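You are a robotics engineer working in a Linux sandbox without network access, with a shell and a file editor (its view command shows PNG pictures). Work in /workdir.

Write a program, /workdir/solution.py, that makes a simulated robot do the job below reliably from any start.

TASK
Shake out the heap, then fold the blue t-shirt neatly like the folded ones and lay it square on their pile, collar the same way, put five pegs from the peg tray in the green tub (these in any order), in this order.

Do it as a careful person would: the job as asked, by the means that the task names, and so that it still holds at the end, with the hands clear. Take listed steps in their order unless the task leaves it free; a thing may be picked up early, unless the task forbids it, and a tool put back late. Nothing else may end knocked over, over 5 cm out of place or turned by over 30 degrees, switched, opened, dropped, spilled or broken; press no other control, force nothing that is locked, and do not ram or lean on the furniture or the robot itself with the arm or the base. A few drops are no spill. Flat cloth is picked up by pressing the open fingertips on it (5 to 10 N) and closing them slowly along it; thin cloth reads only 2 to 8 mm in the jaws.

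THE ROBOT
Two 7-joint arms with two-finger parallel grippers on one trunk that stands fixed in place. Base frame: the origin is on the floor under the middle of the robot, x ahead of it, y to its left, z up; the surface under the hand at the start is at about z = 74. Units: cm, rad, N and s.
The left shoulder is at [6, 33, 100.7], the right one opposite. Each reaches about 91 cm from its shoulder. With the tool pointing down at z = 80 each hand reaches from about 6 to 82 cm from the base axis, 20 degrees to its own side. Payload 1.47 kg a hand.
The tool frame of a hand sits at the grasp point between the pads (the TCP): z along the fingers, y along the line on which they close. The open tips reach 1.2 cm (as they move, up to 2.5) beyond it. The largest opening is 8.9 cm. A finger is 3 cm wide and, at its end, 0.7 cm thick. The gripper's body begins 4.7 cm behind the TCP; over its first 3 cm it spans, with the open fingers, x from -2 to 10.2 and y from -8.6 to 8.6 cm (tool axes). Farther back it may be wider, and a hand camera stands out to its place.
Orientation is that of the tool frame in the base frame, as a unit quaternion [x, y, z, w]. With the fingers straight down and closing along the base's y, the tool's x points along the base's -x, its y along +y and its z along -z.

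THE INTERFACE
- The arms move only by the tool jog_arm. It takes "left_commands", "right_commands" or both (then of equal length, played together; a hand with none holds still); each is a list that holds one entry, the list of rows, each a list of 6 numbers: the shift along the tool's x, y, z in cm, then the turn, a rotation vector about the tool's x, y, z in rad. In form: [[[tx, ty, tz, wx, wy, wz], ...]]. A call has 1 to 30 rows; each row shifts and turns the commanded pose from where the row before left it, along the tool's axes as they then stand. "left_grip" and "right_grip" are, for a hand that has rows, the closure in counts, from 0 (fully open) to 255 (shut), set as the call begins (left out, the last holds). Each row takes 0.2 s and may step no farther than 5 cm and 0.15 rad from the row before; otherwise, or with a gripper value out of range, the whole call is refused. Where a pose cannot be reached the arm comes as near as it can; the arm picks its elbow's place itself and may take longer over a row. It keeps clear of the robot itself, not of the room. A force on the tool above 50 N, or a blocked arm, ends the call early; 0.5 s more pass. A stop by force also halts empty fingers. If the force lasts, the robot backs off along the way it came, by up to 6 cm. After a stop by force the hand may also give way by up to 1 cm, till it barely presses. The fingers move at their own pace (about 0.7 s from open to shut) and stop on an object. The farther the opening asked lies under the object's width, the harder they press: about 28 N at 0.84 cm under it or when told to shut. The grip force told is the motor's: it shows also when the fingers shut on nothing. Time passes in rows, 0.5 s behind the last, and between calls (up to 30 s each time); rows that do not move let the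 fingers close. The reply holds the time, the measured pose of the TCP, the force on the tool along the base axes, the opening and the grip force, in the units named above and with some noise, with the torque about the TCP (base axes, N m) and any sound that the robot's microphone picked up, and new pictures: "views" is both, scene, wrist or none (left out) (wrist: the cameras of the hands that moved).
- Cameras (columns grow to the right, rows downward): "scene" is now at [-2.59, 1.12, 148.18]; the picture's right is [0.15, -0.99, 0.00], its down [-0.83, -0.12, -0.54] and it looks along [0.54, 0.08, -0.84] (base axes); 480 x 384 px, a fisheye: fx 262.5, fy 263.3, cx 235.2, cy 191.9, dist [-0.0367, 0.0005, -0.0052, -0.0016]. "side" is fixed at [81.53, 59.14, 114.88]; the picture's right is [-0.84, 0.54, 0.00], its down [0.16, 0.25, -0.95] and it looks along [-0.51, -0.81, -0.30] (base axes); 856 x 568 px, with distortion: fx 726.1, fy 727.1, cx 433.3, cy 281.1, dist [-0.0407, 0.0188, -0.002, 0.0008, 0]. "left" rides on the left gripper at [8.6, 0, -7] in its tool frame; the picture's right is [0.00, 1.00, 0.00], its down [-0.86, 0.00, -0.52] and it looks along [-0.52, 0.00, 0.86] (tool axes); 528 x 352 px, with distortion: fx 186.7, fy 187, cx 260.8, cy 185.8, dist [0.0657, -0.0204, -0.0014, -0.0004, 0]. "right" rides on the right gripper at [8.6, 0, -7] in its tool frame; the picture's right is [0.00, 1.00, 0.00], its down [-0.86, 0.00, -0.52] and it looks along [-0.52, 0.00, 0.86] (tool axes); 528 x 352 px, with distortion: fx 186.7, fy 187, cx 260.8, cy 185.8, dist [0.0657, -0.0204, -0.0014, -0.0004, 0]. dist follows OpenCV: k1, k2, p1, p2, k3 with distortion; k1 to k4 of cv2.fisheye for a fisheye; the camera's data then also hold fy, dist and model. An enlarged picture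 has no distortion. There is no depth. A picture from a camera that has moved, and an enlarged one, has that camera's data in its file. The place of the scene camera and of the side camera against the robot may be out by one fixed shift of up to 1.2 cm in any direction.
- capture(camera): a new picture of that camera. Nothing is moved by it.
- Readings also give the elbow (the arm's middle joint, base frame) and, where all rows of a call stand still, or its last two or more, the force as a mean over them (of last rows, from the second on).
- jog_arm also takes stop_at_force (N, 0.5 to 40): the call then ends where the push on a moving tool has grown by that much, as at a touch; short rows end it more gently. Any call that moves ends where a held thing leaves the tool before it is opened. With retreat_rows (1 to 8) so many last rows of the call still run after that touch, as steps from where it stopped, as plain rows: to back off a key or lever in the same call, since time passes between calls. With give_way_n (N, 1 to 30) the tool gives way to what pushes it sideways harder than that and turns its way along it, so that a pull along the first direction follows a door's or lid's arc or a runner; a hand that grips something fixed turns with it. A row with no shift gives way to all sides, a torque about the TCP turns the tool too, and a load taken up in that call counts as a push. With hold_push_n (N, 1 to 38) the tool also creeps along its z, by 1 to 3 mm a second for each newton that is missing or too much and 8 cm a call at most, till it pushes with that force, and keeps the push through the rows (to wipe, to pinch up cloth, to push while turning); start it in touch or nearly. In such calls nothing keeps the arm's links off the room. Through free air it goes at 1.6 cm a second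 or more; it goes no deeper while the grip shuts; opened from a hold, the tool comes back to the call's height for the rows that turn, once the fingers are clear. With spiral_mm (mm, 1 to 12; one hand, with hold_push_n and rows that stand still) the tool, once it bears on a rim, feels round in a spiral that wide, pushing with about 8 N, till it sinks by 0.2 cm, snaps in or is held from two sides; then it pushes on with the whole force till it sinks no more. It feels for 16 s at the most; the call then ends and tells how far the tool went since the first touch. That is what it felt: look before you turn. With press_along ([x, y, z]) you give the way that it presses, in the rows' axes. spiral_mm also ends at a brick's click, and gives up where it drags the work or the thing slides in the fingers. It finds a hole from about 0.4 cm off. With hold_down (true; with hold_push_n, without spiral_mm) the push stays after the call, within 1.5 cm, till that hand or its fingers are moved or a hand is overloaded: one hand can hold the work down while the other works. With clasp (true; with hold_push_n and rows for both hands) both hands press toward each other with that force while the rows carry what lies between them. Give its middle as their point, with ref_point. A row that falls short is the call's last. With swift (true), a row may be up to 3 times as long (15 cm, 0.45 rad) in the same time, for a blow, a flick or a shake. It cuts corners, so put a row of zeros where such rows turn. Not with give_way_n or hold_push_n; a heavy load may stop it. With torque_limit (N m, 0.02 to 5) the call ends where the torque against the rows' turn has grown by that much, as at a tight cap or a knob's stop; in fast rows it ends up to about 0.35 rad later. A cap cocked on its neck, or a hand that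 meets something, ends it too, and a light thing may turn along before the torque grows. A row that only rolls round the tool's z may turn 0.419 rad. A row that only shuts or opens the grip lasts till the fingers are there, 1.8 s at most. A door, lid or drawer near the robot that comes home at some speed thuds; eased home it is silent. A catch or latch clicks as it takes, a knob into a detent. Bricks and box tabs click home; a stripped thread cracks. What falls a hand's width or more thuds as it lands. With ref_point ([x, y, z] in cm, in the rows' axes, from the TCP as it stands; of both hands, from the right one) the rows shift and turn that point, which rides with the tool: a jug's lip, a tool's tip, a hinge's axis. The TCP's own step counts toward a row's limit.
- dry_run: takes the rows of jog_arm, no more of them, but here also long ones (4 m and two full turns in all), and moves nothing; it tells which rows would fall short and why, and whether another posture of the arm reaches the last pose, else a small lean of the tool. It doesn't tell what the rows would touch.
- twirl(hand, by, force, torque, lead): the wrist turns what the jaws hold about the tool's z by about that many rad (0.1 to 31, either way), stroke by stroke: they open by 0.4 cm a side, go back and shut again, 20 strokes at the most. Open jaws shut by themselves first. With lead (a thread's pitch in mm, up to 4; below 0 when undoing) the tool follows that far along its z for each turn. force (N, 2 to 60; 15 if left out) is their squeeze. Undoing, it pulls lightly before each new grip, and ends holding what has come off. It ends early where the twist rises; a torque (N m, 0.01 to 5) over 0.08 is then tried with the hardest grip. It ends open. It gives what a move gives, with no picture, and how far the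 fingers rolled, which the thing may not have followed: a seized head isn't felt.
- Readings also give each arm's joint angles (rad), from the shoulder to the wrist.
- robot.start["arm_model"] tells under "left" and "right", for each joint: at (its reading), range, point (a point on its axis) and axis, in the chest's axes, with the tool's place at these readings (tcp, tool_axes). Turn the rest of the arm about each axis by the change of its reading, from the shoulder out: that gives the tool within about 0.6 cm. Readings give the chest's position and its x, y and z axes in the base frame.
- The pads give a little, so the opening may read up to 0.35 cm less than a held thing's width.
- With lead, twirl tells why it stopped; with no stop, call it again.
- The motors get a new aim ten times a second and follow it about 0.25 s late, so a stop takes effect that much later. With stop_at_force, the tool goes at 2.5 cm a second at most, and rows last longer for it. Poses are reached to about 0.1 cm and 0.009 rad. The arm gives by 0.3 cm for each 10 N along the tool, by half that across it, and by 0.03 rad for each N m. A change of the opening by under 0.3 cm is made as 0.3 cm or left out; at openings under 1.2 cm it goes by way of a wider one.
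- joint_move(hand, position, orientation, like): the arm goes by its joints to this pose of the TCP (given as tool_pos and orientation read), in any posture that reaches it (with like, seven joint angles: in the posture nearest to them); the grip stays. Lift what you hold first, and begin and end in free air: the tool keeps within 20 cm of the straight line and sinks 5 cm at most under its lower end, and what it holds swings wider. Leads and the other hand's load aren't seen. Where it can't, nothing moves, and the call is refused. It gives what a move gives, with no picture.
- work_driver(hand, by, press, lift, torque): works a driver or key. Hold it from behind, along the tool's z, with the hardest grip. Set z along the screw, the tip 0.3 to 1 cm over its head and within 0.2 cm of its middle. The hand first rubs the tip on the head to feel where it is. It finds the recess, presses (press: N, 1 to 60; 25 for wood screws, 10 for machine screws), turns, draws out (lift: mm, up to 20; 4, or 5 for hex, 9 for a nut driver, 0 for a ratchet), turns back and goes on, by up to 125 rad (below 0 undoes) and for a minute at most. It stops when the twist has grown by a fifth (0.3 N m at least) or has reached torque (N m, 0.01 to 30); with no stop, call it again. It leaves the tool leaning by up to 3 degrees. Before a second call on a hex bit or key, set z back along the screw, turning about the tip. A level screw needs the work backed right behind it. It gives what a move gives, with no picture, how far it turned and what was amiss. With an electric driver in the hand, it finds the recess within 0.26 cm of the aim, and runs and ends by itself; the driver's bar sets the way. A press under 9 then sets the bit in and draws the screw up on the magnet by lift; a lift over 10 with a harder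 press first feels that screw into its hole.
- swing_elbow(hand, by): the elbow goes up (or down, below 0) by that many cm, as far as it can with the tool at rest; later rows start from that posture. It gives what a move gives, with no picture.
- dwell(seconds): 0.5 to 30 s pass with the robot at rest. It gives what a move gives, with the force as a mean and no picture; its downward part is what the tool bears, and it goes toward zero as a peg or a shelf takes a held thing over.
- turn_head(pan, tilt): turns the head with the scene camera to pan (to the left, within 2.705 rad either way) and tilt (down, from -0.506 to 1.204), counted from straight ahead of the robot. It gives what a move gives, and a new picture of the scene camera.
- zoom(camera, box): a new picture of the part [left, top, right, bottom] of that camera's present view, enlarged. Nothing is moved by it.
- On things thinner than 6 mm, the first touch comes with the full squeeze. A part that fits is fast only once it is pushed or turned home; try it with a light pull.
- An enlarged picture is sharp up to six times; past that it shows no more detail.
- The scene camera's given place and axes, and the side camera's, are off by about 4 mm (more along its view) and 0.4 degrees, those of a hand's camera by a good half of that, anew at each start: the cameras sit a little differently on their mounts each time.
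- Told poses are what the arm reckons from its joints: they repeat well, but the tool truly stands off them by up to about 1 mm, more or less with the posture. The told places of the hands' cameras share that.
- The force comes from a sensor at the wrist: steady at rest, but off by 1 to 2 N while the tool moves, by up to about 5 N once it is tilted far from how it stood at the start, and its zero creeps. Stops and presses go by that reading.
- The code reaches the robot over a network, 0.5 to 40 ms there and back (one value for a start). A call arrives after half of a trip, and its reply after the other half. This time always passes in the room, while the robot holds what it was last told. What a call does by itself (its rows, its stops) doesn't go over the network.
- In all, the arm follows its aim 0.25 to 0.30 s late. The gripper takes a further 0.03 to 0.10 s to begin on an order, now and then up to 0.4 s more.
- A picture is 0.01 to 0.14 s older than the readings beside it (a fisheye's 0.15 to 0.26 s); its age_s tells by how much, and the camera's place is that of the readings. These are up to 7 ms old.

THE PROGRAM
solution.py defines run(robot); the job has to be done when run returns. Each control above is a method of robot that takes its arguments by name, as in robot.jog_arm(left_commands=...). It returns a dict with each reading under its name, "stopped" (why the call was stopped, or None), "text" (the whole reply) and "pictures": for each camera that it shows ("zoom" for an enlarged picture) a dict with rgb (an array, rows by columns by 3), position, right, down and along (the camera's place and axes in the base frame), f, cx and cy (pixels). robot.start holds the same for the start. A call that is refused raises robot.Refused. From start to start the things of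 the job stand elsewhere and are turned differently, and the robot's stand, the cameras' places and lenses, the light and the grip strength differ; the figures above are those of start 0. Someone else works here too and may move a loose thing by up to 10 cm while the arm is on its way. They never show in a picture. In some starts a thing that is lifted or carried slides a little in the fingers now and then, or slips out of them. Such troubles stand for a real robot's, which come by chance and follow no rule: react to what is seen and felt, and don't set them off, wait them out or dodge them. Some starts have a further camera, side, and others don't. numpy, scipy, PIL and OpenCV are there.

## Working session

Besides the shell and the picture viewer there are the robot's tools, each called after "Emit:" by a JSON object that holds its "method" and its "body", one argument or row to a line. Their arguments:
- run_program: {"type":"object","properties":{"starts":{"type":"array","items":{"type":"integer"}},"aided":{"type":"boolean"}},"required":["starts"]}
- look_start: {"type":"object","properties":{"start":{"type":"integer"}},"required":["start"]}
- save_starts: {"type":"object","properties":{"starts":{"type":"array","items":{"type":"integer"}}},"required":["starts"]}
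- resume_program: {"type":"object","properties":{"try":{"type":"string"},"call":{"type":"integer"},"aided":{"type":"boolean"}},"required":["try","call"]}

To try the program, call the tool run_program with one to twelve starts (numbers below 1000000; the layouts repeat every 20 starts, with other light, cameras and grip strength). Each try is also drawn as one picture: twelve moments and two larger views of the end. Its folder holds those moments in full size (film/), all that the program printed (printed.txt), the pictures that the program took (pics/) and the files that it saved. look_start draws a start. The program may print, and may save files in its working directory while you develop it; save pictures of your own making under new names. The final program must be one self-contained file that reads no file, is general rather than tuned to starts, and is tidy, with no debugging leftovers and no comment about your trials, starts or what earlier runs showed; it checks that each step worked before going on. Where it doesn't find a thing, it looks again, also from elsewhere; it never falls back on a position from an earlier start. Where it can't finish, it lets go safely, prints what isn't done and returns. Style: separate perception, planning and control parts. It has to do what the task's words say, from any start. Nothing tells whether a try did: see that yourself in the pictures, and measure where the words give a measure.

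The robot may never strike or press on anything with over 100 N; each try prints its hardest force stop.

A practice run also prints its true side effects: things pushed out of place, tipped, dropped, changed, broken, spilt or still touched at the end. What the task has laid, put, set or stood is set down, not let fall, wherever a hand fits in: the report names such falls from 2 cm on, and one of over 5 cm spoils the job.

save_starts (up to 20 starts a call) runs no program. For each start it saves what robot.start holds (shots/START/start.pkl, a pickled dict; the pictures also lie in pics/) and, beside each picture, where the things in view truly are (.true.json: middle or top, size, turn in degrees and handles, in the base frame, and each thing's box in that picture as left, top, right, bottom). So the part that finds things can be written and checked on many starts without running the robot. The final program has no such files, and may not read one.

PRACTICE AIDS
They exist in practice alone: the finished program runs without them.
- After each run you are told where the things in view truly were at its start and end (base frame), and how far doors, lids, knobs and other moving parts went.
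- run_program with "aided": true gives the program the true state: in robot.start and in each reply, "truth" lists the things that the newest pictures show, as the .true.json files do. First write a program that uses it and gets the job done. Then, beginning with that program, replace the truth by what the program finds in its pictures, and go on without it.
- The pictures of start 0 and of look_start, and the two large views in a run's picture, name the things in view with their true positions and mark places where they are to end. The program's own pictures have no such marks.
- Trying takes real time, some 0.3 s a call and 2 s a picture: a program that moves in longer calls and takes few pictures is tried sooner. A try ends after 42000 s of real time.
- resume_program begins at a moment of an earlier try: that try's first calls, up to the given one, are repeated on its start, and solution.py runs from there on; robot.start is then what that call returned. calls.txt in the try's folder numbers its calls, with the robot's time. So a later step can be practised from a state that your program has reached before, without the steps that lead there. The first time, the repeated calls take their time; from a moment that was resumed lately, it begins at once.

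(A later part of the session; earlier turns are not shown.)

```bash
cd /workdir && cat dev/src/a_head.py dev/src/b_cam.py dev/src/f_job.py
```

```text
"""Shakes out a t-shirt, folds it, lays it on the pile and puts five pegs in the tub.

Lengths are in cm and angles in rad. On a shirt, u runs from the collar to the hem and v to the left of that.
"""
from contextlib import suppress
from itertools import permutations

import cv2
import numpy as np
from scipy.ndimage import gaussian_filter1d
from scipy.optimize import least_squares
from scipy.spatial import cKDTree
from scipy.spatial.transform import Rotation
from scipy.stats import theilslopes
import time, json, builtins, sys  #DEV
np.set_printoptions(precision=1, suppress=True, linewidth=170)  #DEV
_LOG = open('log.txt', 'w'); _T0 = time.time()  #DEV
def _r(x): return round(float(x), 2) if isinstance(x, (float, np.floating)) else {k: _r(v) for k, v in x.items()} if isinstance(x, dict) else [_r(v) for v in x] if isinstance(x, (list, tuple)) else x  #DEV
def log(*a): builtins.print(*[_r(x) for x in a], file=_LOG, flush=True)  #DEV

TABLE = 74.0
QUARTER = np.pi / 2
SIDE = {"left": 1, "right": -1}
OTHER = {"left": "right", "right": "left"}


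class Trouble(Exception):
    """A step that could not be done."""


# ---------------------------------------------------------------- geometry

def vec(*values):
    return np.array(values, float)


def norm(v):
    return float(np.linalg.norm(v))


def unit(v):
    return v / max(norm(v), 1e-9)


def heading(angle):
    return vec(np.cos(angle), np.sin(angle))


def bearing(v):
    return float(np.arctan2(v[1], v[0]))


def leftward(v):
    return vec(-v[1], v[0])


def wrap(angle, period=2 * np.pi):
    return (angle + period / 2) % period - period / 2


def turn(rotvec):
    return Rotation.from_rotvec(rotvec).as_matrix()


def rotvec(matrix):
    return Rotation.from_matrix(matrix).as_rotvec()


def distances(points, point):
    return np.linalg.norm(points - point, axis=-1)


def at_height(points, z):
    return np.concatenate([points, np.full(np.shape(points)[:-1] + (1,), z)], -1)


def resample(points, step):
    """Points at equal distances along a closed polyline."""
    points = np.vstack([points, points[:1]])
    run_length = np.r_[0, np.cumsum(np.linalg.norm(np.diff(points, axis=0), axis=1))]
    at = np.arange(0, run_length[-1], step)
    return np.column_stack([np.interp(at, run_length, column) for column in points.T])


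def normals(outline, span):
    """The outward normals of an anticlockwise outline."""
    along = np.roll(outline, -span, 0) - np.roll(outline, span, 0)
    return along[:, ::-1] * [1, -1] / (np.linalg.norm(along, axis=1, keepdims=True) + 1e-9)


def bends(outline, span):
    """By how much an anticlockwise outline turns to the left at each point."""
    edge = outline @ [1, 1j]
    return np.angle((np.roll(edge, -span) - edge) * np.conj(edge - np.roll(edge, span)))


class Frame:
    """Axes u and v on the table."""

    def __init__(self, origin, yaw):
        self.origin, self.yaw = vec(*origin), float(yaw)
        self.u, self.v = heading(yaw), leftward(heading(yaw))

    def at(self, u, v):
        return self.origin + np.multiply.outer(u, self.u) + np.multiply.outer(v, self.v)

    def local(self, points):
        return (points - self.origin) @ np.column_stack([self.u, self.v])
    def __repr__(self): return f"<{self.origin} {np.degrees(self.yaw):.1f} {getattr(self, 'size', '')}>"  #DEV


class Box(Frame):
    """A rectangle around its origin."""

    def __init__(self, origin, yaw, size):
        super().__init__(origin, yaw)
        self.size = vec(*size)

    @classmethod
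    def around(cls, points):
        yaw = wrap(np.radians(cv2.minAreaRect(points.astype(np.float32))[2]), np.pi / 2)
        return cls.aligned(points, yaw)

    @classmethod
    def aligned(cls, points, yaw):
        frame = Frame((0, 0), yaw)
        local = frame.local(points)
        return cls(frame.at(*(local.min(0) + local.max(0)) / 2), yaw, np.ptp(local, axis=0))

    def corners(self):
        return self.at(*(np.array([(1, 1), (-1, 1), (-1, -1), (1, -1)]) * self.size / 2).T)

    def gap(self, points):
        """How far the points lie outside; below 0 inside."""
        beyond = np.abs(self.local(points)) - self.size / 2
        return np.linalg.norm(np.maximum(beyond, 0), axis=-1) + np.minimum(beyond.max(-1), 0)



# -------------------------------------------------------------- perception

class Picture:
    """A picture together with the geometry of the camera that took it."""

    def __init__(self, data, mount_error=np.zeros(6)):
        self.data, self.rgb = data, data["rgb"]
        self.place = np.array(data["position"], float) + mount_error[:3]
        self.axes = np.array([data["right"], data["down"], data["along"]], float) @ turn(mount_error[3:]).T
        self.focal = vec(data["f"], data.get("fy", data["f"]))
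        self.centre = vec(data["cx"], data["cy"])
        self.dist = np.array(data.get("dist", [0] * 5), float)
        self.fisheye = data.get("model") == "fisheye"

    def project(self, points):
        c = (np.asarray(points, float) - self.place) @ self.axes.T
        k = self.dist
        if self.fisheye:
            r = np.hypot(c[..., 0], c[..., 1]) + 1e-9
            angle = np.arctan2(r, c[..., 2])
            gain = angle * np.polyval([k[3], k[2], k[1], k[0], 1], angle ** 2) / r
            x, y = c[..., 0] * gain, c[..., 1] * gain
        else:
            depth = np.maximum(c[..., 2], 1e-3)
            x, y = c[..., 0] / depth, c[..., 1] / depth
            r2 = np.minimum(x * x + y * y, 3.5)
            gain = np.polyval([k[4], k[1], k[0], 1], r2)
            x, y = (x * gain + 2 * k[2] * x * y + k[3] * (r2 + 2 * x * x),
                    y * gain + 2 * k[3] * x * y + k[2] * (r2 + 2 * y * y))
        return np.stack([x, y], -1) * self.focal + self.centre

    def cast(self, points, z):
        """Where the lines of sight through these points reach a height."""
        rays = points - self.place
        return (self.place + rays * (z - self.place[2]) / rays[:, 2:])[:, :2]

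    def hidden(self, points, rods):
        """Which of these points lie behind one of the rods."""
        rays = points - self.place
        rays /= np.linalg.norm(rays, axis=1, keepdims=True)
        behind = np.zeros(len(points), bool)
        for start, end, radius in rods:
            for ball in np.linspace(start, end, 12) - self.place:
                behind |= np.linalg.norm(np.cross(rays, ball), axis=1) < radius
        return behind

    def sample(self, points):
        """The colours seen at a grid of points, black where they are out of view."""
        uv = self.project(points).astype(np.float32)
        return cv2.remap(self.rgb, uv[..., 0], uv[..., 1], cv2.INTER_LINEAR)


class Plan:
    """A picture redrawn as seen from straight above, for things at one height."""

    def __init__(self, picture, z, box, cell=0.2):
        self.x0, x1, self.y0, y1 = box
        self.cell = cell
        self.x, self.y = np.meshgrid(np.arange(self.x0, x1, cell), np.arange(self.y0, y1, cell), indexing="ij")
        self.rgb = picture.sample(np.stack([self.x, self.y, np.full_like(self.x, z)], -1))

    def points(self, mask):
        return np.column_stack([self.x[mask], self.y[mask]])

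    def cells(self, points):
        return ((points - [self.x0, self.y0]) / self.cell)[..., ::-1].astype(np.float32)

    def values(self, image, points):
        cells = self.cells(points)
        flat = cells.reshape(-1, cells.shape[-2], 2)
        return cv2.remap(image, flat, None, cv2.INTER_LINEAR, borderMode=cv2.BORDER_REPLICATE).reshape(cells.shape[:-1])

    def cover(self, points, margin):
        """The mask of the hull of these points, grown by a margin."""
        hull = cv2.convexHull(self.cells(points).round().astype(np.int32))
        mask = cv2.fillConvexPoly(np.zeros(self.x.shape, np.uint8), hull, 1)
        return cv2.polylines(mask, [hull], True, 1, 1 + int(2 * margin / self.cell)) > 0

    def patches(self, mask, least):
        """The connected parts of a mask that have so many square cm, the largest first."""
        count, labels, stats, _ = cv2.connectedComponentsWithStats(mask.astype(np.uint8))
        order = 1 + np.argsort(-stats[1:count, cv2.CC_STAT_AREA])
        return [labels == i for i in order if stats[i, cv2.CC_STAT_AREA] * self.cell ** 2 >= least]

    def outline(self, mask, step=0.5):
        """The outer edge of a patch, anticlockwise."""
        contours = cv2.findContours(mask.astype(np.uint8), cv2.RETR_EXTERNAL, cv2.CHAIN_APPROX_NONE)[0]
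        edge = max(contours, key=len)[:, 0, ::-1] * self.cell + [self.x0, self.y0]
        if cv2.contourArea(edge.astype(np.float32), oriented=True) < 0:
            edge = edge[::-1]
        return resample(gaussian_filter1d(edge, 1.5, axis=0, mode="wrap"), step)


def tint(rgb, channel, against, blur=0.8):
    """How much one colour channel outweighs another, whatever the brightness and the picture's colour cast."""
    smooth = cv2.GaussianBlur(rgb.astype(np.float32), (0, 0), blur)
    ratio = np.log((smooth[..., channel] + 8) / (smooth[..., against] + 8))
    lit = (smooth.max(2) > 40) & (smooth.max(2) < 245)
    if lit.sum() < 50:
        return np.zeros_like(ratio)
    bright = lit & (smooth.mean(2) >= np.percentile(smooth.mean(2)[lit], 85))
    return np.where(smooth.max(2) > 12, ratio - np.median(ratio[bright]), 0)


def blue_mask(rgb):
    return (tint(rgb, 2, 0) > 0.25) & (tint(rgb, 2, 1) > 0.1) & (rgb[..., 0] < 200)


def green_mask(rgb):
    return (tint(rgb, 1, 0) > 0.25) & (tint(rgb, 1, 2) > 0.08)


def orange_mask(rgb):
    return (tint(rgb, 0, 1) > 0.16) & (tint(rgb, 0, 2) > 0.35) & (rgb[..., 0] > 50)


def window(point, reach):
    return point[0] - reach, point[0] + reach, point[1] - reach, point[1] + reach


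# --------------------------------------------------------------------- job

PEGS = 5
FRONT_CONTRAST = 0.02
CREASE_ALLOWANCE = vec(1.0, -0.4)  # the creases are set this much farther apart than the pile is long and wide
OVERHANG = 2.2                     # how far the shirt may reach beyond the pile
LAST_ATTEMPT = 1200                # the latest time at which the shirt is begun anew, in s


class Job:
    """The steps of the task."""

    def __init__(self, robot):
        self.arms = Arms(robot)
        self.room = self.tray_home = None
        self.tray_moved = self.stacked = False

    @property
    def middle(self):
        return plan_middle(self.room)

    # looking

    def search(self, hand, find, name):
        """Looks for a thing with the head, then with a hand's camera from several places."""
        side = SIDE[hand]
        thing = find(self.arms.zoom(Box((48, side * 42), 0, (52, 70)).corners()))
        for spot in ((48, side * 36), (66, side * 33), (48, 5), (68, side * 5)):
            if not thing:
                self.arms.take_posture({hand: aim(spot, 106)})
                thing = find(self.arms.capture(hand))
        if not thing:
            raise Trouble(name + " can't be found")
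        return thing

    def home_in(self, hand, find, name, guess, z, ahead=0.0, tolerance=2.5):
        """Brings a hand over a thing and finds it with that hand's camera, until it is where it was expected."""
        for _ in range(6):
            goal = {hand: aim(guess.at(ahead, 0), z, guess.yaw)}
            if hand in self.arms.holding or norm(self.arms.tip(hand)[:2] - guess.origin) < 12:
                self.arms.lift(goal)
                self.arms.move(goal)
            else:
                self.arms.take_posture(goal)
            picture = self.arms.capture(hand)
            thing = find(picture, window(guess.origin, norm(guess.size) / 2 + 11))
            if thing and norm(thing.origin - guess.origin) < tolerance and abs(wrap(thing.yaw - guess.yaw, np.pi)) < 0.3:
                return thing, picture
            guess = thing or self.search(hand, lambda picture: find(picture, WHOLE_TABLE), name)
        raise Trouble(name + " can't be made out")

    def see_pile(self, guess, top):
        self.arms.still(["left"], jaws=8)
        pile, picture = self.home_in("left", lambda picture, box: find_pile(picture, top - 0.3, box), "the pile",
                                     guess, top + 27, ahead=6)
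        return pile, find_linen_tray(picture, pile)

    def see(self, z=TABLE + 0.6, wide=False):
        """The loose shirt as it lies now."""
        half = 62 if wide else 39
        picture = self.arms.zoom([self.middle.at(-6, half), self.middle.at(-6, -half), self.middle.at(72, 0)])
        return Cloth(picture, self.room, self.arms.links(), z)

    def survey(self):
        """Finds the things on the table with the hands' cameras and sets the head's camera right by them."""
        arms = self.arms
        arms.park()
        arms.look()
        pile = self.search("left", lambda picture: find_pile(picture, TABLE + 3), "the pile")
        arms.take_posture({"left": aim(pile.origin, TABLE + 22)})
        arms.move({"left": aim(pile.origin, TABLE + 13)}, jaws={"left": 0})
        arms.move({"left": aim(pile.origin, TABLE + 1)}, stop_at_force=3)
        top = arms.tip("left")[2]
        arms.move({"left": aim(pile.origin, TABLE + 16)})
        pile, tray = self.see_pile(pile, top)
        seen = find_pile(arms.zoom(Box(pile.origin, 0, (52, 48)).corners()), top - 0.3, window(pile.origin, 28))
        shift = outline_shift(arms.view, seen.outline, pile.outline) if seen else np.zeros(2)
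        anchors = [(vec(*pile.at(8, 4) + shift, top), vec(*pile.at(8, 4), top))] if seen else []

        row = Box.around(np.vstack([peg.corners() for peg in self.search("right", find_pegs, "the pegs")]))
        arms.take_posture({"right": aim(row.origin + [1, 3], TABLE + 22)})
        picture = arms.capture("right")
        pegs = find_pegs(picture, window(row.origin, 24), 0.1) or self.search("right", find_pegs, "the pegs")
        peg_tray = find_peg_tray(picture, pegs)
        tub = self.search("right", find_tub, "the tub")
        tub = self.home_in("right", find_tub, "the tub", tub, TABLE + 20, tolerance=4)[0]
        arms.park(["right"])
        seen = find_pegs(arms.zoom(Box(peg_tray.origin, 0, (30, 34)).corners()), window(peg_tray.origin, 18), 0.1)
        if len(seen) == len(pegs):
            anchors.append([vec(*np.mean([peg.origin for peg in some], 0), PEG_LEVEL) for some in (seen, pegs)])
        if anchors:
            arms.mount_error = find_mount_error(arms.view, *np.array(anchors).transpose(1, 0, 2))
        arms.park()
        edge = find_table_edge(arms.zoom(Box((25, 8), 0, (30, 44)).corners()), 8)
        self.room, self.tray_home = Room(edge, pile, top, tray, peg_tray, tub), tray
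        log('survey edge', edge, 'top', top, 'pile', pile, 'tray', tray, 'pegs', peg_tray, 'tub', tub, 'middle', self.middle, 'lane', plan_lane(self.room))  #DEV
        log('   anchors', [a - b for a, b in anchors], arms.mount_error[:3], np.degrees(arms.mount_error[3:]))  #DEV

    # shaking out

    def trail(self, hand):
        """Shakes the shirt from one hand and draws it out on the table, so that what hung lowest lies nearest."""
< truncated lines 362-566 >
...gth

    def draw_sleeve_out(self, flap, hand):
        """Draws a pinched sleeve outward until the shirt begins to follow."""
        arms, before = self.arms, flap.crease
        outward = unit(before.u + 0.25 * flap.shirt.u)
        arms.move({hand: arms.shifted(hand, z=3.5), OTHER[hand]: arms.shifted(OTHER[hand], z=0.6)})
        level = flap.shirt.local(arms.tip(hand)[:2])[0]
        start = flap.shirt.at(level, 0)
        for _ in range(4):
            goal = arms.shifted(hand, 2 * outward)
            if (goal[:2] - start) @ before.u > 34 or norm(goal[:2] - SHOULDER[hand][:2]) > REACH + 2:
                break
            arms.move({hand: goal}, step=1)
            self.follow(flap)
            if (flap.shirt.at(level, 0) - start) @ before.u > 0.4:
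                break
        flap.hold(hand, arms.tip(hand)[:2] + 0.5 * before.u, *arms.aims[hand][3:5])
        arms.note('sleeve out'); log('   places', flap.places)  #DEV

    def slide_right(self, flap, shift):
        """Draws the whole shirt to the right by its raised flap."""
        flat = flap.aims(1, 0)
        raised = lambda by: {hand: goal + vec(0, -by, 8, 0, 0, 0) for hand, goal in flat.items()}
        self.arms.move(raised(-3.5), raised(shift - 2.8), step=1.6)
        flap.shirt = Frame(flap.shirt.origin - [0, shift], flap.shirt.yaw)
        self.arms.note('slid'); log('   shift', shift, 'expected', flap.shirt)  #DEV
        self.follow(flap, 5)

    def fold_side(self, cloth, frame, length, hand, offset):
        """Folds one side in, with its sleeve, at an offset from the collar's middle."""
        arms, side, outline = self.arms, SIDE[hand], frame.local(cloth.points)
        end = np.nanmin([cloth.reach(frame, 0, 1, side * 19), length + 2])
        corner = pinch_side(hand, side, frame, cloth, self.room, np.arange(end - 2.4, end - 9, -0.5),
                            yaw=frame.yaw, opening=4.4, z=TABLE + 0.3)
        arms.pinch([pinch_shoulder(OTHER[hand], side, frame, cloth, self.room, opening=4.4, lean=0.65), corner])
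        flap = Flap(frame, Frame((0, side * offset), side * QUARTER), sorted((-side * 7, -side * (length - 2))), 2,
                    rest=outline[side * outline[:, 1] < 3])
        flap.hold(hand, corner.point - 1.8 * corner.outward, *corner.aim[3:5])
        self.draw_sleeve_out(flap, OTHER[hand])
        flap.slacken(0.6)
        shift = plan_slide(self.room, flap.shirt)
        if hand == "right" and shift > 1.5:
            self.slide_right(flap, shift)
        else:
            arms.move(flap.aims(0.8, 0.4), step=2.2)
        self.turn_over(flap)
        arms.note('side ' + hand)  #DEV
        return flap.shirt

    def fold(self, frame):
        """Folds the shirt to the size of the pile. Gives its frame."""
        length, width = self.room.pile.size + CREASE_ALLOWANCE
        frame = self.fold_across(frame, length)
        frame = self.fold_side(*self.see_folded(frame, (-18, 18)), "right", width / 2)
        cloth, frame, length = self.see_folded(frame, (-2, 19))
        first = np.nanmedian([cloth.reach(frame, 1, -1, u) for u in range(8, 34, 2)])
        if not abs(first - width / 2) < 3:
            raise Trouble("the first side did not stay folded")
        return self.fold_side(cloth, frame, length, "left", width - first)

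    # stacking

    def see_packet(self, frame):
        """The rectangle of the folded shirt."""
        cloth = self.see(TABLE + 1)
        packet = find_packet(cloth, frame)
        log('   packet', packet, 'collar', packet and find_collar(cloth, frame, 5), 'gap', packet and packet.gap(cloth.points).max())  #DEV
        if not packet or np.abs(packet.size - self.room.pile.size - 0.8).max() > 3.2:
            raise Trouble("the shirt is not folded to the size of the pile")
        return packet

    def slide_tray(self, to):
        """Slides the linen tray, with its pile, by the middle of its right rim."""
        arms, room = self.arms, self.room
        tray = room.tray
        rim = lambda centre, z: {"left": aim(centre - tray.v * (tray.size[1] / 2 - 0.05 + 0.25 * (z - TABLE - 0.55)),
                                             z, tray.yaw, 0, 0.25)}
        arms.take_posture(rim(tray.origin, TABLE + 15))
        arms.move(rim(tray.origin, TABLE + 3.5), jaws={"left": 2.3})
        arms.move(rim(tray.origin, TABLE + 0.55), step=2, stop_at_force=5)
        arms.still(["left"], jaws=0)
        arms.note('rim')  #DEV
        held = 0.25 < arms.opening("left") < 1.1 and arms.tip("left")[2] < TABLE + 1
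        if held:
            arms.move(rim(to, TABLE + 0.55), step=1.5)
            shift = to - tray.origin
            room.tray, room.pile = Box(to, tray.yaw, tray.size), Box(room.pile.origin + shift, room.pile.yaw, room.pile.size)
        arms.still(["left"], jaws=2.3)
        arms.move(rim(room.tray.origin, TABLE + 14))
        return held

    def bring_pile(self, packet):
        """Brings the pile to where both hands reach it, beside the folded shirt."""
        room = self.room
        to = vec(max(room.edge + 18, 44.5), np.clip(packet.corners()[:, 1].max() + 19.5, 40, 44))
        for _ in range(3):
            room.pile, room.tray = self.see_pile(room.pile, room.top)
            log('   pile', room.pile, 'tray', room.tray)  #DEV
            if norm(room.tray.origin - to) < 1.5:
                return self.arms.park()
            if not self.tray_moved:
                self.tray_home = room.tray
            self.tray_moved |= self.slide_tray(to)
        raise Trouble("the linen tray did not come along")

    def stack(self, frame):
        """Lifts the folded shirt by its crease and lays it on the pile, collar first, which turns its front up."""
        self.bring_pile(self.see_packet(frame))
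        arms, pile, top, packet = self.arms, self.room.pile, self.room.top, self.see_packet(frame)
        length, half = packet.size[0], packet.size[1] / 2 - 3.3
        arms.pinch([Pinch(hand, packet.at(length / 2 - 0.7, side * half), packet.u, packet.yaw + QUARTER, 5.4,
                          z=TABLE + 0.3) for hand, side in SIDE.items()])

        def hold(base, u, z):
            return {hand: aim(base.at(u, side * (half - 0.2)), z, base.yaw + QUARTER) for hand, side in SIDE.items()}

        arms.move(hold(packet, length / 2 - 2.5, TABLE + 7), hold(packet, length / 2 - 14, top + length + 4), step=2.2)
        arms.note('packet hang')  #DEV
        far, near = pile.size[0] / 2 + 2, 3.9 - length / 2
        arms.move(hold(pile, far, top + length + 3), step=1.6)
        arms.still(SIDE, 3)
        arms.note('above'); arms.call('capture', camera='scene')  #DEV
        variant = int(abs(arms.robot.start['right_tool_pos'][0]) * 100) % 2; log('   VARIANT', variant)  #DEV
        if variant:  #DEV
            arms.move(hold(pile, far - 0.5, top + length - 2.5), hold(pile, far - 7.5, top + length - 6.5), hold(pile, near + 5.5, top + 10), hold(pile, near + 1.2, top + 5.5), step=2)  #DEV
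            arms.note('put'); arms.call('capture', camera='scene')  #DEV
            arms.release(SIDE, opening=6); arms.move(hold(pile, near - 3, top + 7), step=1.2)  #DEV
        else:  #DEV
            arms.move(hold(pile, far - 0.5, top + length - 2.5), hold(pile, far - 7.5, top + length - 6.5), hold(pile, near + 4.5, top + 8), hold(pile, near, top + 2), step=2)  #DEV
            arms.note('put'); arms.call('capture', camera='scene')  #DEV
            arms.release(SIDE, opening=2.4); arms.move(hold(pile, near - 7, top + 1.8), step=1)  #DEV
        self.stacked = True
        self.record('released')  #DEV
        arms.take_posture(hold(pile, -5, top + 12)); arms.move(hold(pile, -5, top + 1.9), jaws=dict.fromkeys(SIDE, 0.9), step=2.5); arms.note('wipe down')  #DEV
        arms.move(hold(pile, -21, top + 1.7), step=1.2); self.record('wiped')  #DEV
        arms.take_posture(hold(pile, -13, top + 12)); arms.move(hold(pile, -13, top + 3), jaws=dict.fromkeys(SIDE, 4), step=2.5); arms.still(SIDE, 8, hold_push_n=6); arms.note('pressed')  #DEV
        arms.move(hold(pile, -13, top + 6), step=1.5); self.record('patted')  #DEV

    def record(self, tag):  #DEV
        arms, pile = self.arms, self.room.pile; self.overhang()  #DEV
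        arms.zoom(Box(pile.origin, 0, (50, 46)).corners()); arms.note(tag); log('     ', arms.truth(), [t for t in arms.reply.get('truth', []) if 'folded' in t['name']][:1])  #DEV
        with suppress(arms.robot.Refused): arms.call('capture', camera='side')  #DEV
    def overhang(self):
        """How far the shirt reaches beyond the pile, seen from above the far end and from above the near half."""
        arms, pile, top = self.arms, self.room.pile, self.room.top
        arms.lift(SIDE)
        arms.park(["right"])
        arms.still(["left"], jaws=8)
        beyond = []
        for u, edges in ((9, [0, 1, 3]), (-11, [1, 2, 3])):
            arms.take_posture({"left": aim(pile.at(u, 0), top + 27, pile.yaw)})
            stack = find_pile(arms.capture("left"), top + 2, window(pile.origin, 32))
            if not stack:
                return np.inf
            local = pile.local(stack.outline)
            beyond += [np.r_[local.max(0) - pile.size / 2, -local.min(0) - pile.size / 2][edges]]
        log('   STACK far,left,right / left,near,right', *beyond)  #DEV
        return float(np.max(beyond))

    def clear_tray(self):
        """Lifts the shirt away from the linen tray, or off the pile, and sets it down in the middle."""
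        pinch = self.pinch_anywhere()
        self.arms.pinch([pinch])
        self.stacked = False
        self.arms.move({pinch.hand: self.arms.shifted(pinch.hand, z=12)},
                       {pinch.hand: aim(self.middle.at(22, 18 * (pinch.hand == "left")), TABLE + 62)})
        self.let_go()

    def return_tray(self):
        for _ in range(3):
            if self.tray_moved:
                self.tray_moved = not self.slide_tray(self.tray_home.origin)
        self.arms.park()

    # pegs

    def loose_peg(self, picture, box):
        """Of the pegs that are not in the tub, the one nearest to the middle of a window."""
        pegs = [peg for peg in find_pegs(picture, box, 0.1 if box[1] - box[0] < 50 else 0.2)
                if self.room.tub.gap(peg.origin) > 0]
        return min(pegs, key=lambda peg: norm(peg.origin - [np.mean(box[:2]), np.mean(box[2:])]), default=None)

    def move_peg(self, guess, slot):
        """Puts the loose peg that is nearest to a guess in the tub. Tells whether it got there."""
        arms, room = self.arms, self.room
        peg = self.home_in("right", self.loose_peg, "a peg", guess, TABLE + 12, tolerance=1.2)[0]
        arms.move({"right": aim(peg.origin, TABLE + 3.5, peg.yaw)}, jaws={"right": 3.2})
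        arms.move({"right": aim(peg.origin, TABLE + 0.8, peg.yaw)}, step=1.5, stop_at_force=6)
        if arms.tip("right")[2] < TABLE + 1.6:
            arms.still(["right"], jaws=0.8)
        arms.note('peg')  #DEV
        if not 1.1 < arms.opening("right") < 2.3:
            arms.still(["right"], jaws=3.2)
            return False
        arms.holding.add("right")
        room.tub = self.home_in("right", find_tub, "the tub", room.tub, TABLE + 13)[0]
        place = lambda z: {"right": aim(room.tub.at(0, slot), z, room.tub.yaw)}
        arms.move(place(TABLE + 5))
        arms.move(place(TABLE + 0.8), step=1.5, stop_at_force=3)
        arrived = arms.opening("right") > 1.1
        arms.note('in tub')  #DEV
        arms.release(["right"], opening=2.6)
        arms.lift(["right"])
        return arrived

    def put_pegs(self):
        """Gives the number of pegs that are in the tub."""
        done = 0
        for _ in range(3 * PEGS):
            if done == PEGS:
                break
            tray = self.room.peg_tray
            guess = Box(tray.at(0, 8 - 4 * done), tray.yaw, (7, 2))
            try:
                done += self.move_peg(guess, (-2.6, 2.6, 0, -1.3, 1.3)[done])
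            except Trouble:
                log('TROUBLE peg', sys.exc_info()[1])  #DEV
                self.let_go()
        self.arms.park()
        return done

    # the whole

    def let_go(self):
        """Sets down what the hands still hold, in the middle of the table, and puts them aside."""
        arms = self.arms
        for _ in range(3):
            try:
                arms.holding = {hand for hand in arms.holding if 0.1 < arms.opening(hand) < 2.3}
                empty = set(SIDE) - arms.holding
                if empty:
                    arms.release(empty, opening=3)
                    arms.park(empty)
                if any(arms.tip(hand)[2] > TABLE + 4 for hand in arms.holding):
                    half = min(arms.span() / 2, 14) if len(arms.holding) == 2 else 0
                    z = max(arms.tip(hand)[2] for hand in arms.holding)
                    for u, height in ((22, max(z, TABLE + 20)), (40, TABLE + 16), (44, TABLE + 3)):
                        aims = abreast(self.middle, u, half, height)
                        arms.move({hand: np.r_[aims[hand][:3], arms.aims[hand][3], 0, 0] for hand in arms.holding})
                if arms.holding:
                    arms.release(arms.holding, opening=3)
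                return arms.park()
            except Trouble:
                log('TROUBLE let_go', sys.exc_info()[1])  #DEV
                continue

    def shirt(self):
        """Shakes out, folds and stacks the shirt, and begins anew if that goes wrong. Gives what is amiss, if anything."""
        amiss = None
        for _ in range(5):
            if time.time() - _T0 > 3000: break  #DEV
            if self.arms.state["clock"] > LAST_ATTEMPT:
                break
            try:
                if self.tray_moved:
                    self.clear_tray()
                    self.return_tray()
                self.stack(self.fold(self.spread()))
                return None  #DEV
                if self.overhang() <= OVERHANG:
                    return None
                amiss = "the shirt does not lie square on the pile"
            except Trouble as trouble:
                amiss = str(trouble)
                log('TROUBLE', amiss); self.arms.note('trouble'); self.arms.call('capture', camera='scene')  #DEV
                self.let_go()
        return amiss


def run(robot):
    job = Job(robot)
    try:
        job.survey()
        amiss = job.shirt()
        job.return_tray()
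        if amiss:
            print("Not done:", amiss)
        if job.tray_moved:
            print("Not done: the linen tray is not back in its place")
        if not job.stacked:
            print("Not done: the shirt is not on the pile, and so the pegs are left in their tray")
        elif job.put_pegs() < PEGS:
            print("Not done: not all pegs are in the tub")
    except Trouble as trouble:
        job.let_go()
        print("Not done:", trouble)
    except Exception:  #DEV
        import traceback; log(traceback.format_exc()); print(traceback.format_exc())  #DEV
    job.arms.note('end')  #DEV
```

```bash
cd /workdir && sed -n 98,310p dev/src/f_job.py
```

```text
    # shaking out

    def trail(self, hand):
        """Shakes the shirt from one hand and draws it out on the table, so that what hung lowest lies nearest."""
        arms, side = self.arms, SIDE[hand]
        start = Frame((self.room.edge, min(self.middle.origin[1], 5) if hand == "left" else self.middle.origin[1]), 0)
        at = lambda frame, u, v, z: {hand: aim(frame.at(u, side * v), TABLE + z)}
        arms.move({hand: arms.shifted(hand, z=10)}, at(self.middle, 22, 4, 50), at(self.middle, 19, 4, 78))
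        arms.shake(vec(0, 0, 11), 3)
        arms.note('hang')  #DEV
        arms.move(at(start, 9, 1, 77), at(self.middle, 28, 7, 50), at(self.middle, 48, 11, 33),
                  at(self.middle, 55, 13, 20), step=4)

    def take_far_end(self, hand):
        """With one hand holding the shirt, the other takes the part that is farthest from it."""
        self.trail(hand)
        self.arms.note('trailed')  #DEV
        self.arms.pinch([pinch_farthest([OTHER[hand]], self.see(), self.room, self.arms.tip(hand)[:2])])

    def pinch_anywhere(self):
        """A pinch at a tip of the shirt or, if it has been put there, on top of the pile."""
        room = self.room
        try:
            cloth = self.see(wide=True)
            return pinch_farthest(SIDE, cloth, room, cloth.middle + [3, 0])
        except Trouble:
            if not self.tray_moved:
                raise
        return Pinch("left", room.pile.at(-8, 0), room.pile.v, opening=6.5, z=room.top + 2)

    def take_ends(self):
        """Picks the heap up and gets each hand on a far end of the shirt."""
        arms = self.arms
        first = self.pinch_anywhere()
        arms.pinch([first])
        self.trail(first.hand)
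        arms.move({first.hand: arms.shifted(first.hand, z=-15)})
        held = arms.tip(first.hand)[:2]
        arms.release([first.hand])
        arms.park()
        arms.note('trailed')  #DEV
        second = pinch_farthest(SIDE, self.see(), self.room, held)
        arms.pinch([second])
        self.take_far_end(second.hand)

    def shake_open(self, offset=(0, 0)):
        """Holds the shirt up taut, shakes it and lays it down away from the robot, without letting go."""
        arms, frame = self.arms, Frame(self.middle.origin + offset, 0)
        half = np.clip(arms.span() / 2 - 2, 12, 21)
        arms.move({hand: arms.shifted(hand, z=6) for hand in SIDE}, abreast(frame, 22, half, TABLE + 40),
                  abreast(frame, 19, half, HANG))
        arms.tighten(2.4, 4)
        half = arms.span() / 2 - 0.9
        arms.move(abreast(frame, 19, half, HANG))
        arms.shake(vec(9, 0, 6), 2)
        arms.note('two-hand hang')  #DEV
        arms.move(abreast(frame, 8, half, HANG), abreast(frame, 8, half, HANG - 10), abreast(frame, 34, half, TABLE + 33),
                  abreast(frame, 51, min(half, 24), TABLE + 13), abreast(frame, 54, min(half, 21), TABLE + 5), step=4)
        arms.note('laid')  #DEV

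    def take_hem(self):
        """Shakes the shirt open and regrasps it, round by round, until the hands have the corners of its hem."""
        arms, takers, offset = self.arms, [], np.zeros(2)
        for _ in range(10):
            if time.time() - _T0 > 5800: raise Trouble('DEV front end took too long')  #DEV
            self.shake_open(offset)
            cloth, tips = self.see(), {hand: arms.tip(hand)[:2] for hand in SIDE}
            corners = find_hem(cloth, tips)
            pinches = corners and pinch_hem(corners, cloth, self.room)
            log('   next', 'HEM' if pinches else 'hem out of reach' if corners else 'lowest')  #DEV
            if pinches:
                arms.release(SIDE)
                return arms.pinch(pinches)
            if corners and not offset.any():
                offset = np.clip(self.middle.at(19, 0) - np.mean(list(corners.values()), 0), [-4, -8], [4, 8])
                continue
            pinch, offset = pinch_lowest(cloth, self.room, tips, takers), np.zeros(2)
            takers.append(pinch.hand)
            start_afresh = len(takers) % 6 == 0
            arms.release(SIDE if start_afresh else [pinch.hand])
            arms.park([OTHER[pinch.hand]] if start_afresh else [])
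            arms.pinch([pinch])
            if start_afresh:
                self.take_far_end(pinch.hand)
        raise Trouble("the shirt's hem did not come out")

    def hang_by_hem(self, lane):
        """Lifts the shirt by its hem, pulls that straight and shakes it. Gives half the distance between the hands."""
        arms, foot = self.arms, Frame((self.room.edge, lane.origin[1]), 0)
        now = wrap(bearing(arms.tip("left") - arms.tip("right")) - QUARTER)
        half, centre = min(arms.span() / 2 - 1, 20.5), (arms.tip("left") + arms.tip("right"))[:2] / 2
        arms.move({hand: arms.shifted(hand, z=7) for hand in SIDE},
                  abreast(Frame((centre + foot.at(22, 0)) / 2, now / 2), 0, half, TABLE + 26, QUARTER),
                  abreast(foot, 22, half, TABLE + 45, QUARTER), abreast(foot, 20, half, HANG, QUARTER))
        arms.tighten(3.6, 1.6, widest=50)
        half = arms.span() / 2 - 0.25
        arms.move(abreast(foot, 20, half, HANG, QUARTER))
        arms.shake(vec(9, 0, 7), 2)
        arms.note('hem hang')  #DEV
        return half

    def lay_out(self, lane, half):
        """Lays the upper part of the shirt, held by its hem, along the lane."""
        end = min(53, 85 - lane.origin[0])
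        self.arms.move(abreast(lane, 1, half, HANG, QUARTER), abreast(lane, 2, half, HANG - 6, QUARTER),
                       abreast(lane, end, half, TABLE + 14, 1.05), step=3.5)
        self.arms.note('hem lay')  #DEV

    def front_is_up(self, body):
        contrast = scoop_contrast(self.arms.zoom(Box(body.at(6, 0), 0, (26, 30)).corners()), body)
        t = self.arms.truth(); front = t and t['own_corners'][0][1] < t['own_corners'][1][1]; log('   FACING', f'{contrast:.4f}', 'truth front', front)  #DEV
        if t: return front  #DEV
        return contrast > FRONT_CONTRAST

    def change_hands(self, lane, half):
        """Turns the hanging shirt round: lays its hem down sideways and takes each corner with the other hand."""
        arms, foot = self.arms, Frame((self.room.edge, lane.origin[1]), 0)
        end = Frame((self.room.edge + 5.5 + half, max(self.room.free_strip()[0] + 8, -7)), -QUARTER)
        arms.move(abreast(foot, 43, half, TABLE + 31, QUARTER), abreast(foot, 24, half, HANG - 6, QUARTER))
        arms.move(abreast(Frame(end.at(-20, -3), -0.3), 0, half, TABLE + 52, QUARTER),
                  abreast(Frame(end.at(-26, -1), -0.9), 0, half, TABLE + 37, QUARTER),
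                  abreast(end, -28, half, TABLE + 25, QUARTER), abreast(end, -8, half, TABLE + 8, 1.0),
                  abreast(end, -3, half, TABLE + 3, 0.8), abreast(end, 0, half, TABLE + 2.4, 0.8), step=3.5)
        arms.note('sideways')  #DEV
        arms.release(SIDE, dict.fromkeys(SIDE, 2 * end.u))
        arms.park()
        cloth = self.see()
        corners = {hand: cloth.tip(end.u - side * end.v, end.at(1.5, -side * (half + 0.5)), 6) for hand, side in SIDE.items()}
        pinches = all(corner is not None for corner in corners.values()) and pinch_hem(corners, cloth, self.room)
        if not pinches:
            raise Trouble("the hem's corners can't be reached")
        arms.pinch(pinches)

    def spread(self):
        """Shakes the heap out and lays the shirt on its front, still held by its hem. Gives its frame."""
        wanted = lane = plan_lane(self.room)
        self.take_ends()
        self.take_hem()
        failures, corrected = 0, False
        for _ in range(8):
            if time.time() - _T0 > 7200: raise Trouble('DEV front end took too long')  #DEV
            half = self.hang_by_hem(lane)
            self.lay_out(lane, half)
            body = find_body(self.see(), lane) if half > 18.5 else None
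            if body is None:
                failures += 1
                lane = Frame(wanted.at(2 * (failures % 2), 0), 0)
                if failures % 2 == 0:
                    self.take_hem()
            elif self.front_is_up(body):
                self.change_hands(lane, half)
            elif has_room(self.room, body) or corrected and body.origin[0] > self.room.edge - 0.5:
                return body
            else:
                miss = (wanted.origin - body.origin) * [1, 0.8]
                lane, corrected = Frame(lane.origin + np.clip(miss, [0, -5], [4, 5]), 0), True
                log('   no room, lane', lane)  #DEV
        raise Trouble("the shirt did not come to lie flat")

    # folding

    def follow(self, flap, within=2.0):
        """Looks where the shirt has slid to while the hands have a flap."""
        cloth = self.see(TABLE + 1)
        if flap.rest is not None:
            flap.shirt = track(cloth, flap.shirt, flap.rest, within)
        return cloth

    def turn_over(self, flap):
        """Carries a raised flap over, draws it on until the crease is in its place, and lets it go."""
        arms = self.arms
        arms.move(flap.aims(0, 0.85), flap.aims(-0.55, 0.5), flap.aims(-1, 0.12), step=2.4)
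        for _ in range(5):
            beyond = flap.overshoot(self.follow(flap))
            log('   overshoot', beyond, 'further', flap.further, 'tension', arms.tension())  #DEV
            if max(beyond.values()) < 0.45 and min(beyond.values()) > -1:
                break
            again = bool(min(beyond.values()) < -1)
            for hand, error in beyond.items():
                flap.further[hand] += np.clip(1.7 * error, -8, 8) - 2 * again if again else np.clip(1.7 * error, -0.5, 8)
            if max(flap.further.values()) > 7:
                raise Trouble("a crease does not come to its place")
            flap.slacken(np.clip(0.2 * (arms.tension() - 3), 0, 1))
            arms.move(*[flap.aims(-0.3, 0.6), flap.aims(0.15, 0.85), flap.aims(-0.55, 0.5)] * again,
                      flap.aims(-1, 0.12), step=2)
        arms.move(flap.aims(-1, 0), step=1.5)
        arms.release(SIDE, dict.fromkeys(SIDE, -2.2 * flap.crease.u), 2.2)
        arms.park()

    def fold_across(self, body, length):
        """Folds the hem, which the hands hold, back to the shoulders."""
        arms, flap = self.arms, Flap(body, Frame((length, 0), 0), (-19, 19), 8)
        for hand, side in SIDE.items():
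            flap.hold(hand, body.at(DROP, body.local(arms.tip(hand)[:2])[1]), body.yaw - side * 1.05)
        flap.slacken(1.1)
        arms.move(flap.aims(0.4, 0.65), step=2.5)
        self.turn_over(flap)
        arms.note('crossed')  #DEV
        return flap.shirt

    def see_folded(self, guess, across):
        """The shirt that is folded to its length: its outline, its frame and that length."""
        cloth = self.see(TABLE + 1)
        frame = find_folded(cloth, guess, across)
        length = np.nanmedian([cloth.reach(frame, 0, 1, v) for v in np.linspace(*across, 7)])
        log('   folded', frame, 'length', length, [cloth.reach(frame, 0, 1, v) for v in (20, 12, 0, -12, -20)], 'left', [cloth.reach(frame, 1, 1, u) for u in range(4, 36, 5)], 'right', [cloth.reach(frame, 1, -1, u) for u in range(4, 36, 5)])  #DEV
        if not abs(length - self.room.pile.size[0] - 1.3) < 3:
            raise Trouble("the shirt is not folded to its length")
        return cloth, frame, length

    def draw_sleeve_out(self, flap, hand):
        """Draws a pinched sleeve outward until the shirt begins to follow."""
```

```bash
cd /workdir && cat dev/src/c_see.py
```

```text
WHOLE_TABLE = (20, 105, -72, 88)
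TRAY_RIM, TUB_RIM, PEG_LEVEL = TABLE + 1.2, TABLE + 6, TABLE + 1.8

HALF_WIDTH = 23.3


class Room:
    """What stands on the table."""

    def __init__(self, edge, pile, top, tray, peg_tray, tub):
        self.edge, self.pile, self.top, self.tray, self.peg_tray, self.tub = edge, pile, top, tray, peg_tray, tub

    def clearance(self, points):
        """How far these points are from the trays, the tub and the table's edge."""
        gaps = [box.gap(points) for box in (self.tray, self.peg_tray, self.tub)]
        return np.min(gaps + [points[..., 0] - self.edge], 0)

    def free_strip(self):
        """From which y to which the table is free."""
        return max(box.corners()[:, 1].max() for box in (self.peg_tray, self.tub)), self.tray.corners()[:, 1].min()


def find_table_edge(picture, y):
    """The x at which the bright table top ends toward the robot."""
    plan = Plan(picture, TABLE, (10, 40, y - 20, y + 20))
    light = np.log(plan.rgb.mean(2) + 10)
    rise = gaussian_filter1d(np.median(np.gradient(light, axis=0), axis=1), 1.5)
    peak = (rise >= np.roll(rise, 1)) & (rise >= np.roll(rise, -1)) & (rise > 0.35 * rise.max())
    return float(plan.x[peak, 0].max())


def find_pile(picture, top, box=WHOLE_TABLE):
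    """The rectangle of the largest blue thing that fills one, with its outline."""
    plan = Plan(picture, top, box, 0.25)
    for patch in plan.patches(blue_mask(plan.rgb), 500):
        outline = plan.outline(patch)
        pile = Box.around(outline)
        if cv2.contourArea(outline.astype(np.float32)) > 0.78 * pile.size.prod():
            pile.outline = outline
            return pile
    return None


def find_tub(picture, box=WHOLE_TABLE):
    """The green tub's rim, with u across its narrow way."""
    plan = Plan(picture, TUB_RIM, box, 0.25)
    for patch in plan.patches(green_mask(plan.rgb), 60):
        tub = Box.around(plan.points(patch))
        if tub.size[0] > tub.size[1]:
            tub = Box(tub.origin, wrap(tub.yaw + np.pi / 2, np.pi), tub.size[::-1])
        if tub.size[1] < 26:
            return tub
    return None


def find_pegs(picture, box=WHOLE_TABLE, cell=0.2):
    """The orange pegs, with u along each."""
    plan = Plan(picture, PEG_LEVEL, box, cell)
    mask = cv2.morphologyEx(orange_mask(plan.rgb).astype(np.uint8), cv2.MORPH_CLOSE, np.ones((3, 3), np.uint8))
    pegs = []
    for patch in plan.patches(mask, 3):
        points = plan.points(patch)
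        along = np.linalg.svd(points - points.mean(0), full_matrices=False)[2][0]
        peg = Box.aligned(points, wrap(bearing(along), np.pi))
        if 4.5 < peg.size[0] < 11 and peg.size[1] < 5:
            pegs.append(peg)
    return pegs


def fit_tray(picture, guess, reach, turns, ends=True):
    """A cream tray near a guess, by the step in yellowness at its rim. Without ends only its sides are fitted."""
    plan = Plan(picture, TRAY_RIM, window(guess.origin, norm(guess.size) / 2 + reach + 1))
    yellow = tint(plan.rgb, 1, 2)
    yellow = np.where(blue_mask(plan.rgb) | orange_mask(plan.rgb) | green_mask(plan.rgb), np.nan, yellow)
    shifts, along = np.arange(-reach, reach, 0.1)[:, None], np.linspace(-0.35, 0.35, 40)[None]
    best = -np.inf, guess
    for yaw in guess.yaw + np.arange(-turns, turns + 0.001, 0.01):
        frame, total, limits = Frame(guess.origin, yaw), 0, np.outer(guess.size / 2, [-1, 1])
        for axis, end in np.ndindex(2, 2):
            if axis == 0 and not ends:
                continue
            out = (guess.size[axis] / 2 + shifts) * (2 * end - 1)
            line = np.broadcast_arrays(out, along * guess.size[1 - axis])
            rows = plan.values(yellow, frame.at(*(line[::-1] if axis else line)))
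            step = np.nan_to_num(np.clip(rows[:-6] - rows[6:], -0.06, 0.06)).mean(1)
            total += step.max()
            limits[axis, end] = out[np.argmax(gaussian_filter1d(step, 2)) + 3, 0]
        if total > best[0]:
            best = total, Box(frame.at(*limits.mean(1)), yaw, np.ptp(limits, axis=1))
    return best[1]


def find_linen_tray(picture, pile):
    return fit_tray(picture, Box(pile.origin, pile.yaw, pile.size + [2, 5.5]), 2.5, 0.05, ends=False)


def find_peg_tray(picture, pegs):
    row = Box.around(np.vstack([peg.corners() for peg in pegs]))
    return fit_tray(picture, Box(row.origin, row.yaw, row.size + [6, 3]), 2.5, 0.12)


def outline_shift(picture, seen, true):
    """How far a thing's outline is seen off its true place, by the edges that face away from the camera."""
    outward = normals(true, 3)
    away = np.sum(outward * (true - picture.place[:2]), axis=1) > 0.15 * distances(true, picture.place[:2])
    true, outward, tree, shift = true[away], outward[away], cKDTree(seen), np.zeros(2)
    for tolerance in (4, 3, 2, 1, 0.7, 0.5):
        misfit = np.sum((seen[tree.query(true + shift)[1]] - true - shift) * outward, axis=1)
        near = np.abs(misfit) < tolerance
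        shift += np.linalg.lstsq(outward[near], misfit[near], rcond=None)[0]
    return shift


def find_mount_error(picture, seen, true):
    """The least shift and turn of the head camera that bring places seen with it onto their true ones."""
    pixels = picture.project(seen)

    def misfit(error):
        off = Picture(picture.data, error).project(true) - pixels
        return np.r_[off.ravel() / 0.5, error[:3] / 0.8, error[3:] / 0.005]

    return least_squares(misfit, np.zeros(6), x_scale=[1] * 3 + [0.01] * 3).x


class Cloth:
    """The outline of the loose shirt, without the stretches where an arm or the pile hides it."""

    def __init__(self, picture, room, rods, z=TABLE + 0.6):
        plan = Plan(picture, z, (room.edge - 12, 105, -50, 80), 0.25)
        corners = room.pile.corners()
        pile = np.vstack([picture.cast(at_height(corners, level), z) for level in (TABLE, room.top)])
        parts = plan.patches(blue_mask(plan.rgb) & ~plan.cover(pile, 0.9), 20)
        outlines = [plan.outline(part) for part in parts if plan.points(part)[:, 0].max() > room.edge + 3]
        if not outlines:
            raise Trouble("the shirt is not in sight")
        self.all, self.all_outward = np.vstack(outlines), np.vstack([normals(outline, 4) for outline in outlines])
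        cut = plan.cover(pile, 1.6) | (cv2.erode(plan.rgb.max(2), np.ones((7, 7))) == 0)
        self.sure = ~picture.hidden(at_height(self.all, z), rods) & (plan.values(np.float32(cut), self.all) < 0.5)
        if self.sure.sum() < 20:
            raise Trouble("the shirt is hidden")
        self.points, self.outward = self.all[self.sure], self.all_outward[self.sure]
        self.sharp_bend, self.bend, self.broad_bend = (
            np.hstack([bends(outline, span) for outline in outlines])[self.sure] for span in (3, 6, 34))
        self.middle = plan.points(parts[0]).mean(0)

    def tip(self, direction, near=None, within=5.0):
        """The point that stands out farthest in a direction, or None."""
        points = self.points if near is None else self.points[distances(self.points, near) < within]
        return points[np.argmax(points @ direction)] if len(points) else None

    def pointing(self, tip):
        """The direction in which the cloth points at a tip."""
        return unit(tip - self.all[distances(self.all, tip) < 4].mean(0))

    def reach(self, frame, axis, sign, at, band=1.0):
        """How far the cloth reaches along one axis of a frame, at a place on the other; nan where it isn't seen."""
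        local = frame.local(self.points)
        found = sign * local[np.abs(local[:, 1 - axis] - at) < band, axis]
        return float(found.max()) if len(found) else np.nan


def find_hem(cloth, tips):
    """The hem's corners, by hand, if the shirt lies before the holding hands with a long, straight end. Else None."""
    held = np.mean(list(tips.values()), 0)[0]
    free = cloth.points[cloth.points[:, 0] < held - 12]
    if not len(free):
        return None
    corners = {hand: free[np.argmax(free @ [-1, 0.9 * side])] for hand, side in SIDE.items()}
    across = corners["left"] - corners["right"]
    width, depth = norm(across), held - max(corner[0] for corner in corners.values())
    if not 34 < width < 51 or depth < 25 or abs(bearing(across) - QUARTER) > 0.28:
        return None
    end = Frame(corners["right"], bearing(leftward(across)))
    bulge = [cloth.reach(end, 0, 1, -v) for v in np.linspace(2, width - 2, 15)]
    return corners if -1.5 < np.nanmin(bulge) and np.nanmax(bulge) < 4.8 else None


def find_collar(cloth, frame, within):
    """The point midway between the neck's two corners, near a frame's origin. Else None."""
    sharp = (cloth.sharp_bend > 0.5) & (distances(cloth.points, frame.origin) < within + 8)
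    corners = list(zip(cloth.points[sharp], cloth.sharp_bend[sharp]))
    best = 0, None
    for (left, one), (right, other) in permutations(corners, 2):
        neck = Frame((left + right) / 2, bearing(left - right) - QUARTER)
        if 12 < norm(left - right) < 16 and abs(wrap(neck.yaw - frame.yaw)) < 0.35 \
                and norm(neck.origin - frame.origin) < within and one + other > best[0] \
                and all(-3.5 < cloth.reach(neck, 0, -1, v) < 0.3 for v in (-2.5, 2.5)):
            best = one + other, neck.origin
    return best[1]


def find_body(cloth, lane):
    """The frame of a shirt whose upper part lies flat along a lane, by its neck and its sides. Else None."""
    collar = find_collar(cloth, lane, 11)
    log('   collar', collar)  #DEV
    if collar is None:
        return None
    frame = Frame(collar, lane.yaw)
    left, right = (cloth.reach(frame, 1, side, 35, 3) for side in (1, -1))
    left = left if left > 0 else 2 * HALF_WIDTH - right
    body = Frame(collar, bearing(frame.at(35, (left - right) / 2) - collar))
    folded_in = any(0 < cloth.reach(body, 1, side, 15, 6) < 24 for side in (1, -1))
    log('   body', body, 'width', left + right, 'shoulders', [cloth.reach(body, 1, side, 15, 6) for side in (1, -1)])  #DEV
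    return body if 43.5 < left + right < 51 and not folded_in and abs(body.yaw - lane.yaw) < 0.2 else None


def find_edge(cloth, frame, axis, sign, places):
    """A straight edge of the folded shirt: how far it lies along an axis at 0 on the other, and its slope. Else None."""
    reach = np.array([cloth.reach(frame, axis, sign, at, 0.5) for at in places])
    seen = reach > (25 if axis == 0 else 8)
    if seen.sum() < 6:
        return None
    slope, offset = theilslopes(reach[seen], places[seen], method="joint")[:2]
    return offset, slope


def find_folded(cloth, guess, across):
    """The frame of a shirt that is folded to its length, by its collar and by the given stretch of its far crease.

    What is hidden is taken from the guess.
    """
    collar = find_collar(cloth, guess, 5)
    frame = Frame(guess.origin if collar is None else collar, guess.yaw)
    crease = find_edge(cloth, frame, 0, 1, np.arange(*across))
    log('   located', collar, crease)  #DEV
    return Frame(frame.origin, frame.yaw - (np.clip(crease[1], -0.2, 0.2) if crease else 0))


def track(cloth, guess, pattern, within):
    """The frame in which a part of the outline that was seen before fits the cloth now, or else the guess."""
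    tree, pivot, frame = cKDTree(cloth.points), pattern.mean(0), guess
    for tolerance in np.geomspace(within, 0.7, 8):
        points, centre = frame.at(*pattern.T), frame.at(*pivot)
        gap, nearest = tree.query(points)
        outward, near = cloth.outward[nearest], gap < tolerance
        misfit = np.sum((cloth.points[nearest] - points) * outward, axis=1)[near]
        lever = np.sum((points - centre)[:, ::-1] * [-1, 1] * outward, axis=1)
        effect = np.column_stack([outward, lever / 15])[near]
        step = np.linalg.solve(effect.T @ effect + 2 * np.eye(3), effect.T @ misfit)
        turned = Frame(centre + step[:2], frame.yaw + step[2] / 15)
        frame = Frame(turned.at(*-pivot), turned.yaw)
    log('   track', frame, 'fit', int(near.sum()), 'of', len(gap), 'collar', find_collar(cloth, frame, 5))  #DEV
    return frame if near.sum() > 25 and norm(frame.origin - guess.origin) < 1.5 * within else guess


def find_packet(cloth, guess):
    """The rectangle of the folded shirt, with u from its collar to its crease. Else None."""
    sides = [find_edge(cloth, guess, 1, side, np.arange(8.0, 32)) for side in (1, -1)]
    if not all(sides):
        return None
    (left, one), (right, other) = sides
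    frame = Frame(guess.at(0, (left - right) / 2), guess.yaw + (one - other) / 2)
    crease = find_edge(cloth, frame, 0, 1, np.arange(-5.0, 5))
    if not crease:
        return None
    near = -np.nanmean([cloth.reach(frame, 0, -1, v, 3) for v in (-7, 7)])
    return Box(frame.at((near + crease[0]) / 2, 0), frame.yaw, (crease[0] - near, left + right + 20 * (one + other)))


def scoop_contrast(picture, collar):
    """How clearly the seam of a neck that is cut deep, as at a shirt's front, shows in this frame."""
    plan = Plan(picture, TABLE + 0.8, window(collar.at(6, 0), 17), 0.1)
    light = np.log(plan.rgb.mean(2).astype(np.float32) + 5)
    seams = np.clip(cv2.GaussianBlur(light, (0, 0), 4.5) - cv2.GaussianBlur(light, (0, 0), 1.2), -0.05, 0.05)
    depth, middle, bend, v = np.meshgrid(np.arange(5.5, 11, 0.1), np.arange(-2, 2.1, 0.5), np.arange(0.05, 0.13, 0.01),
                                         np.linspace(-6, 6, 40), indexing="ij")
    return float(plan.values(seams, collar.at(depth - bend * v ** 2, middle + v)).mean(-1).max())
```

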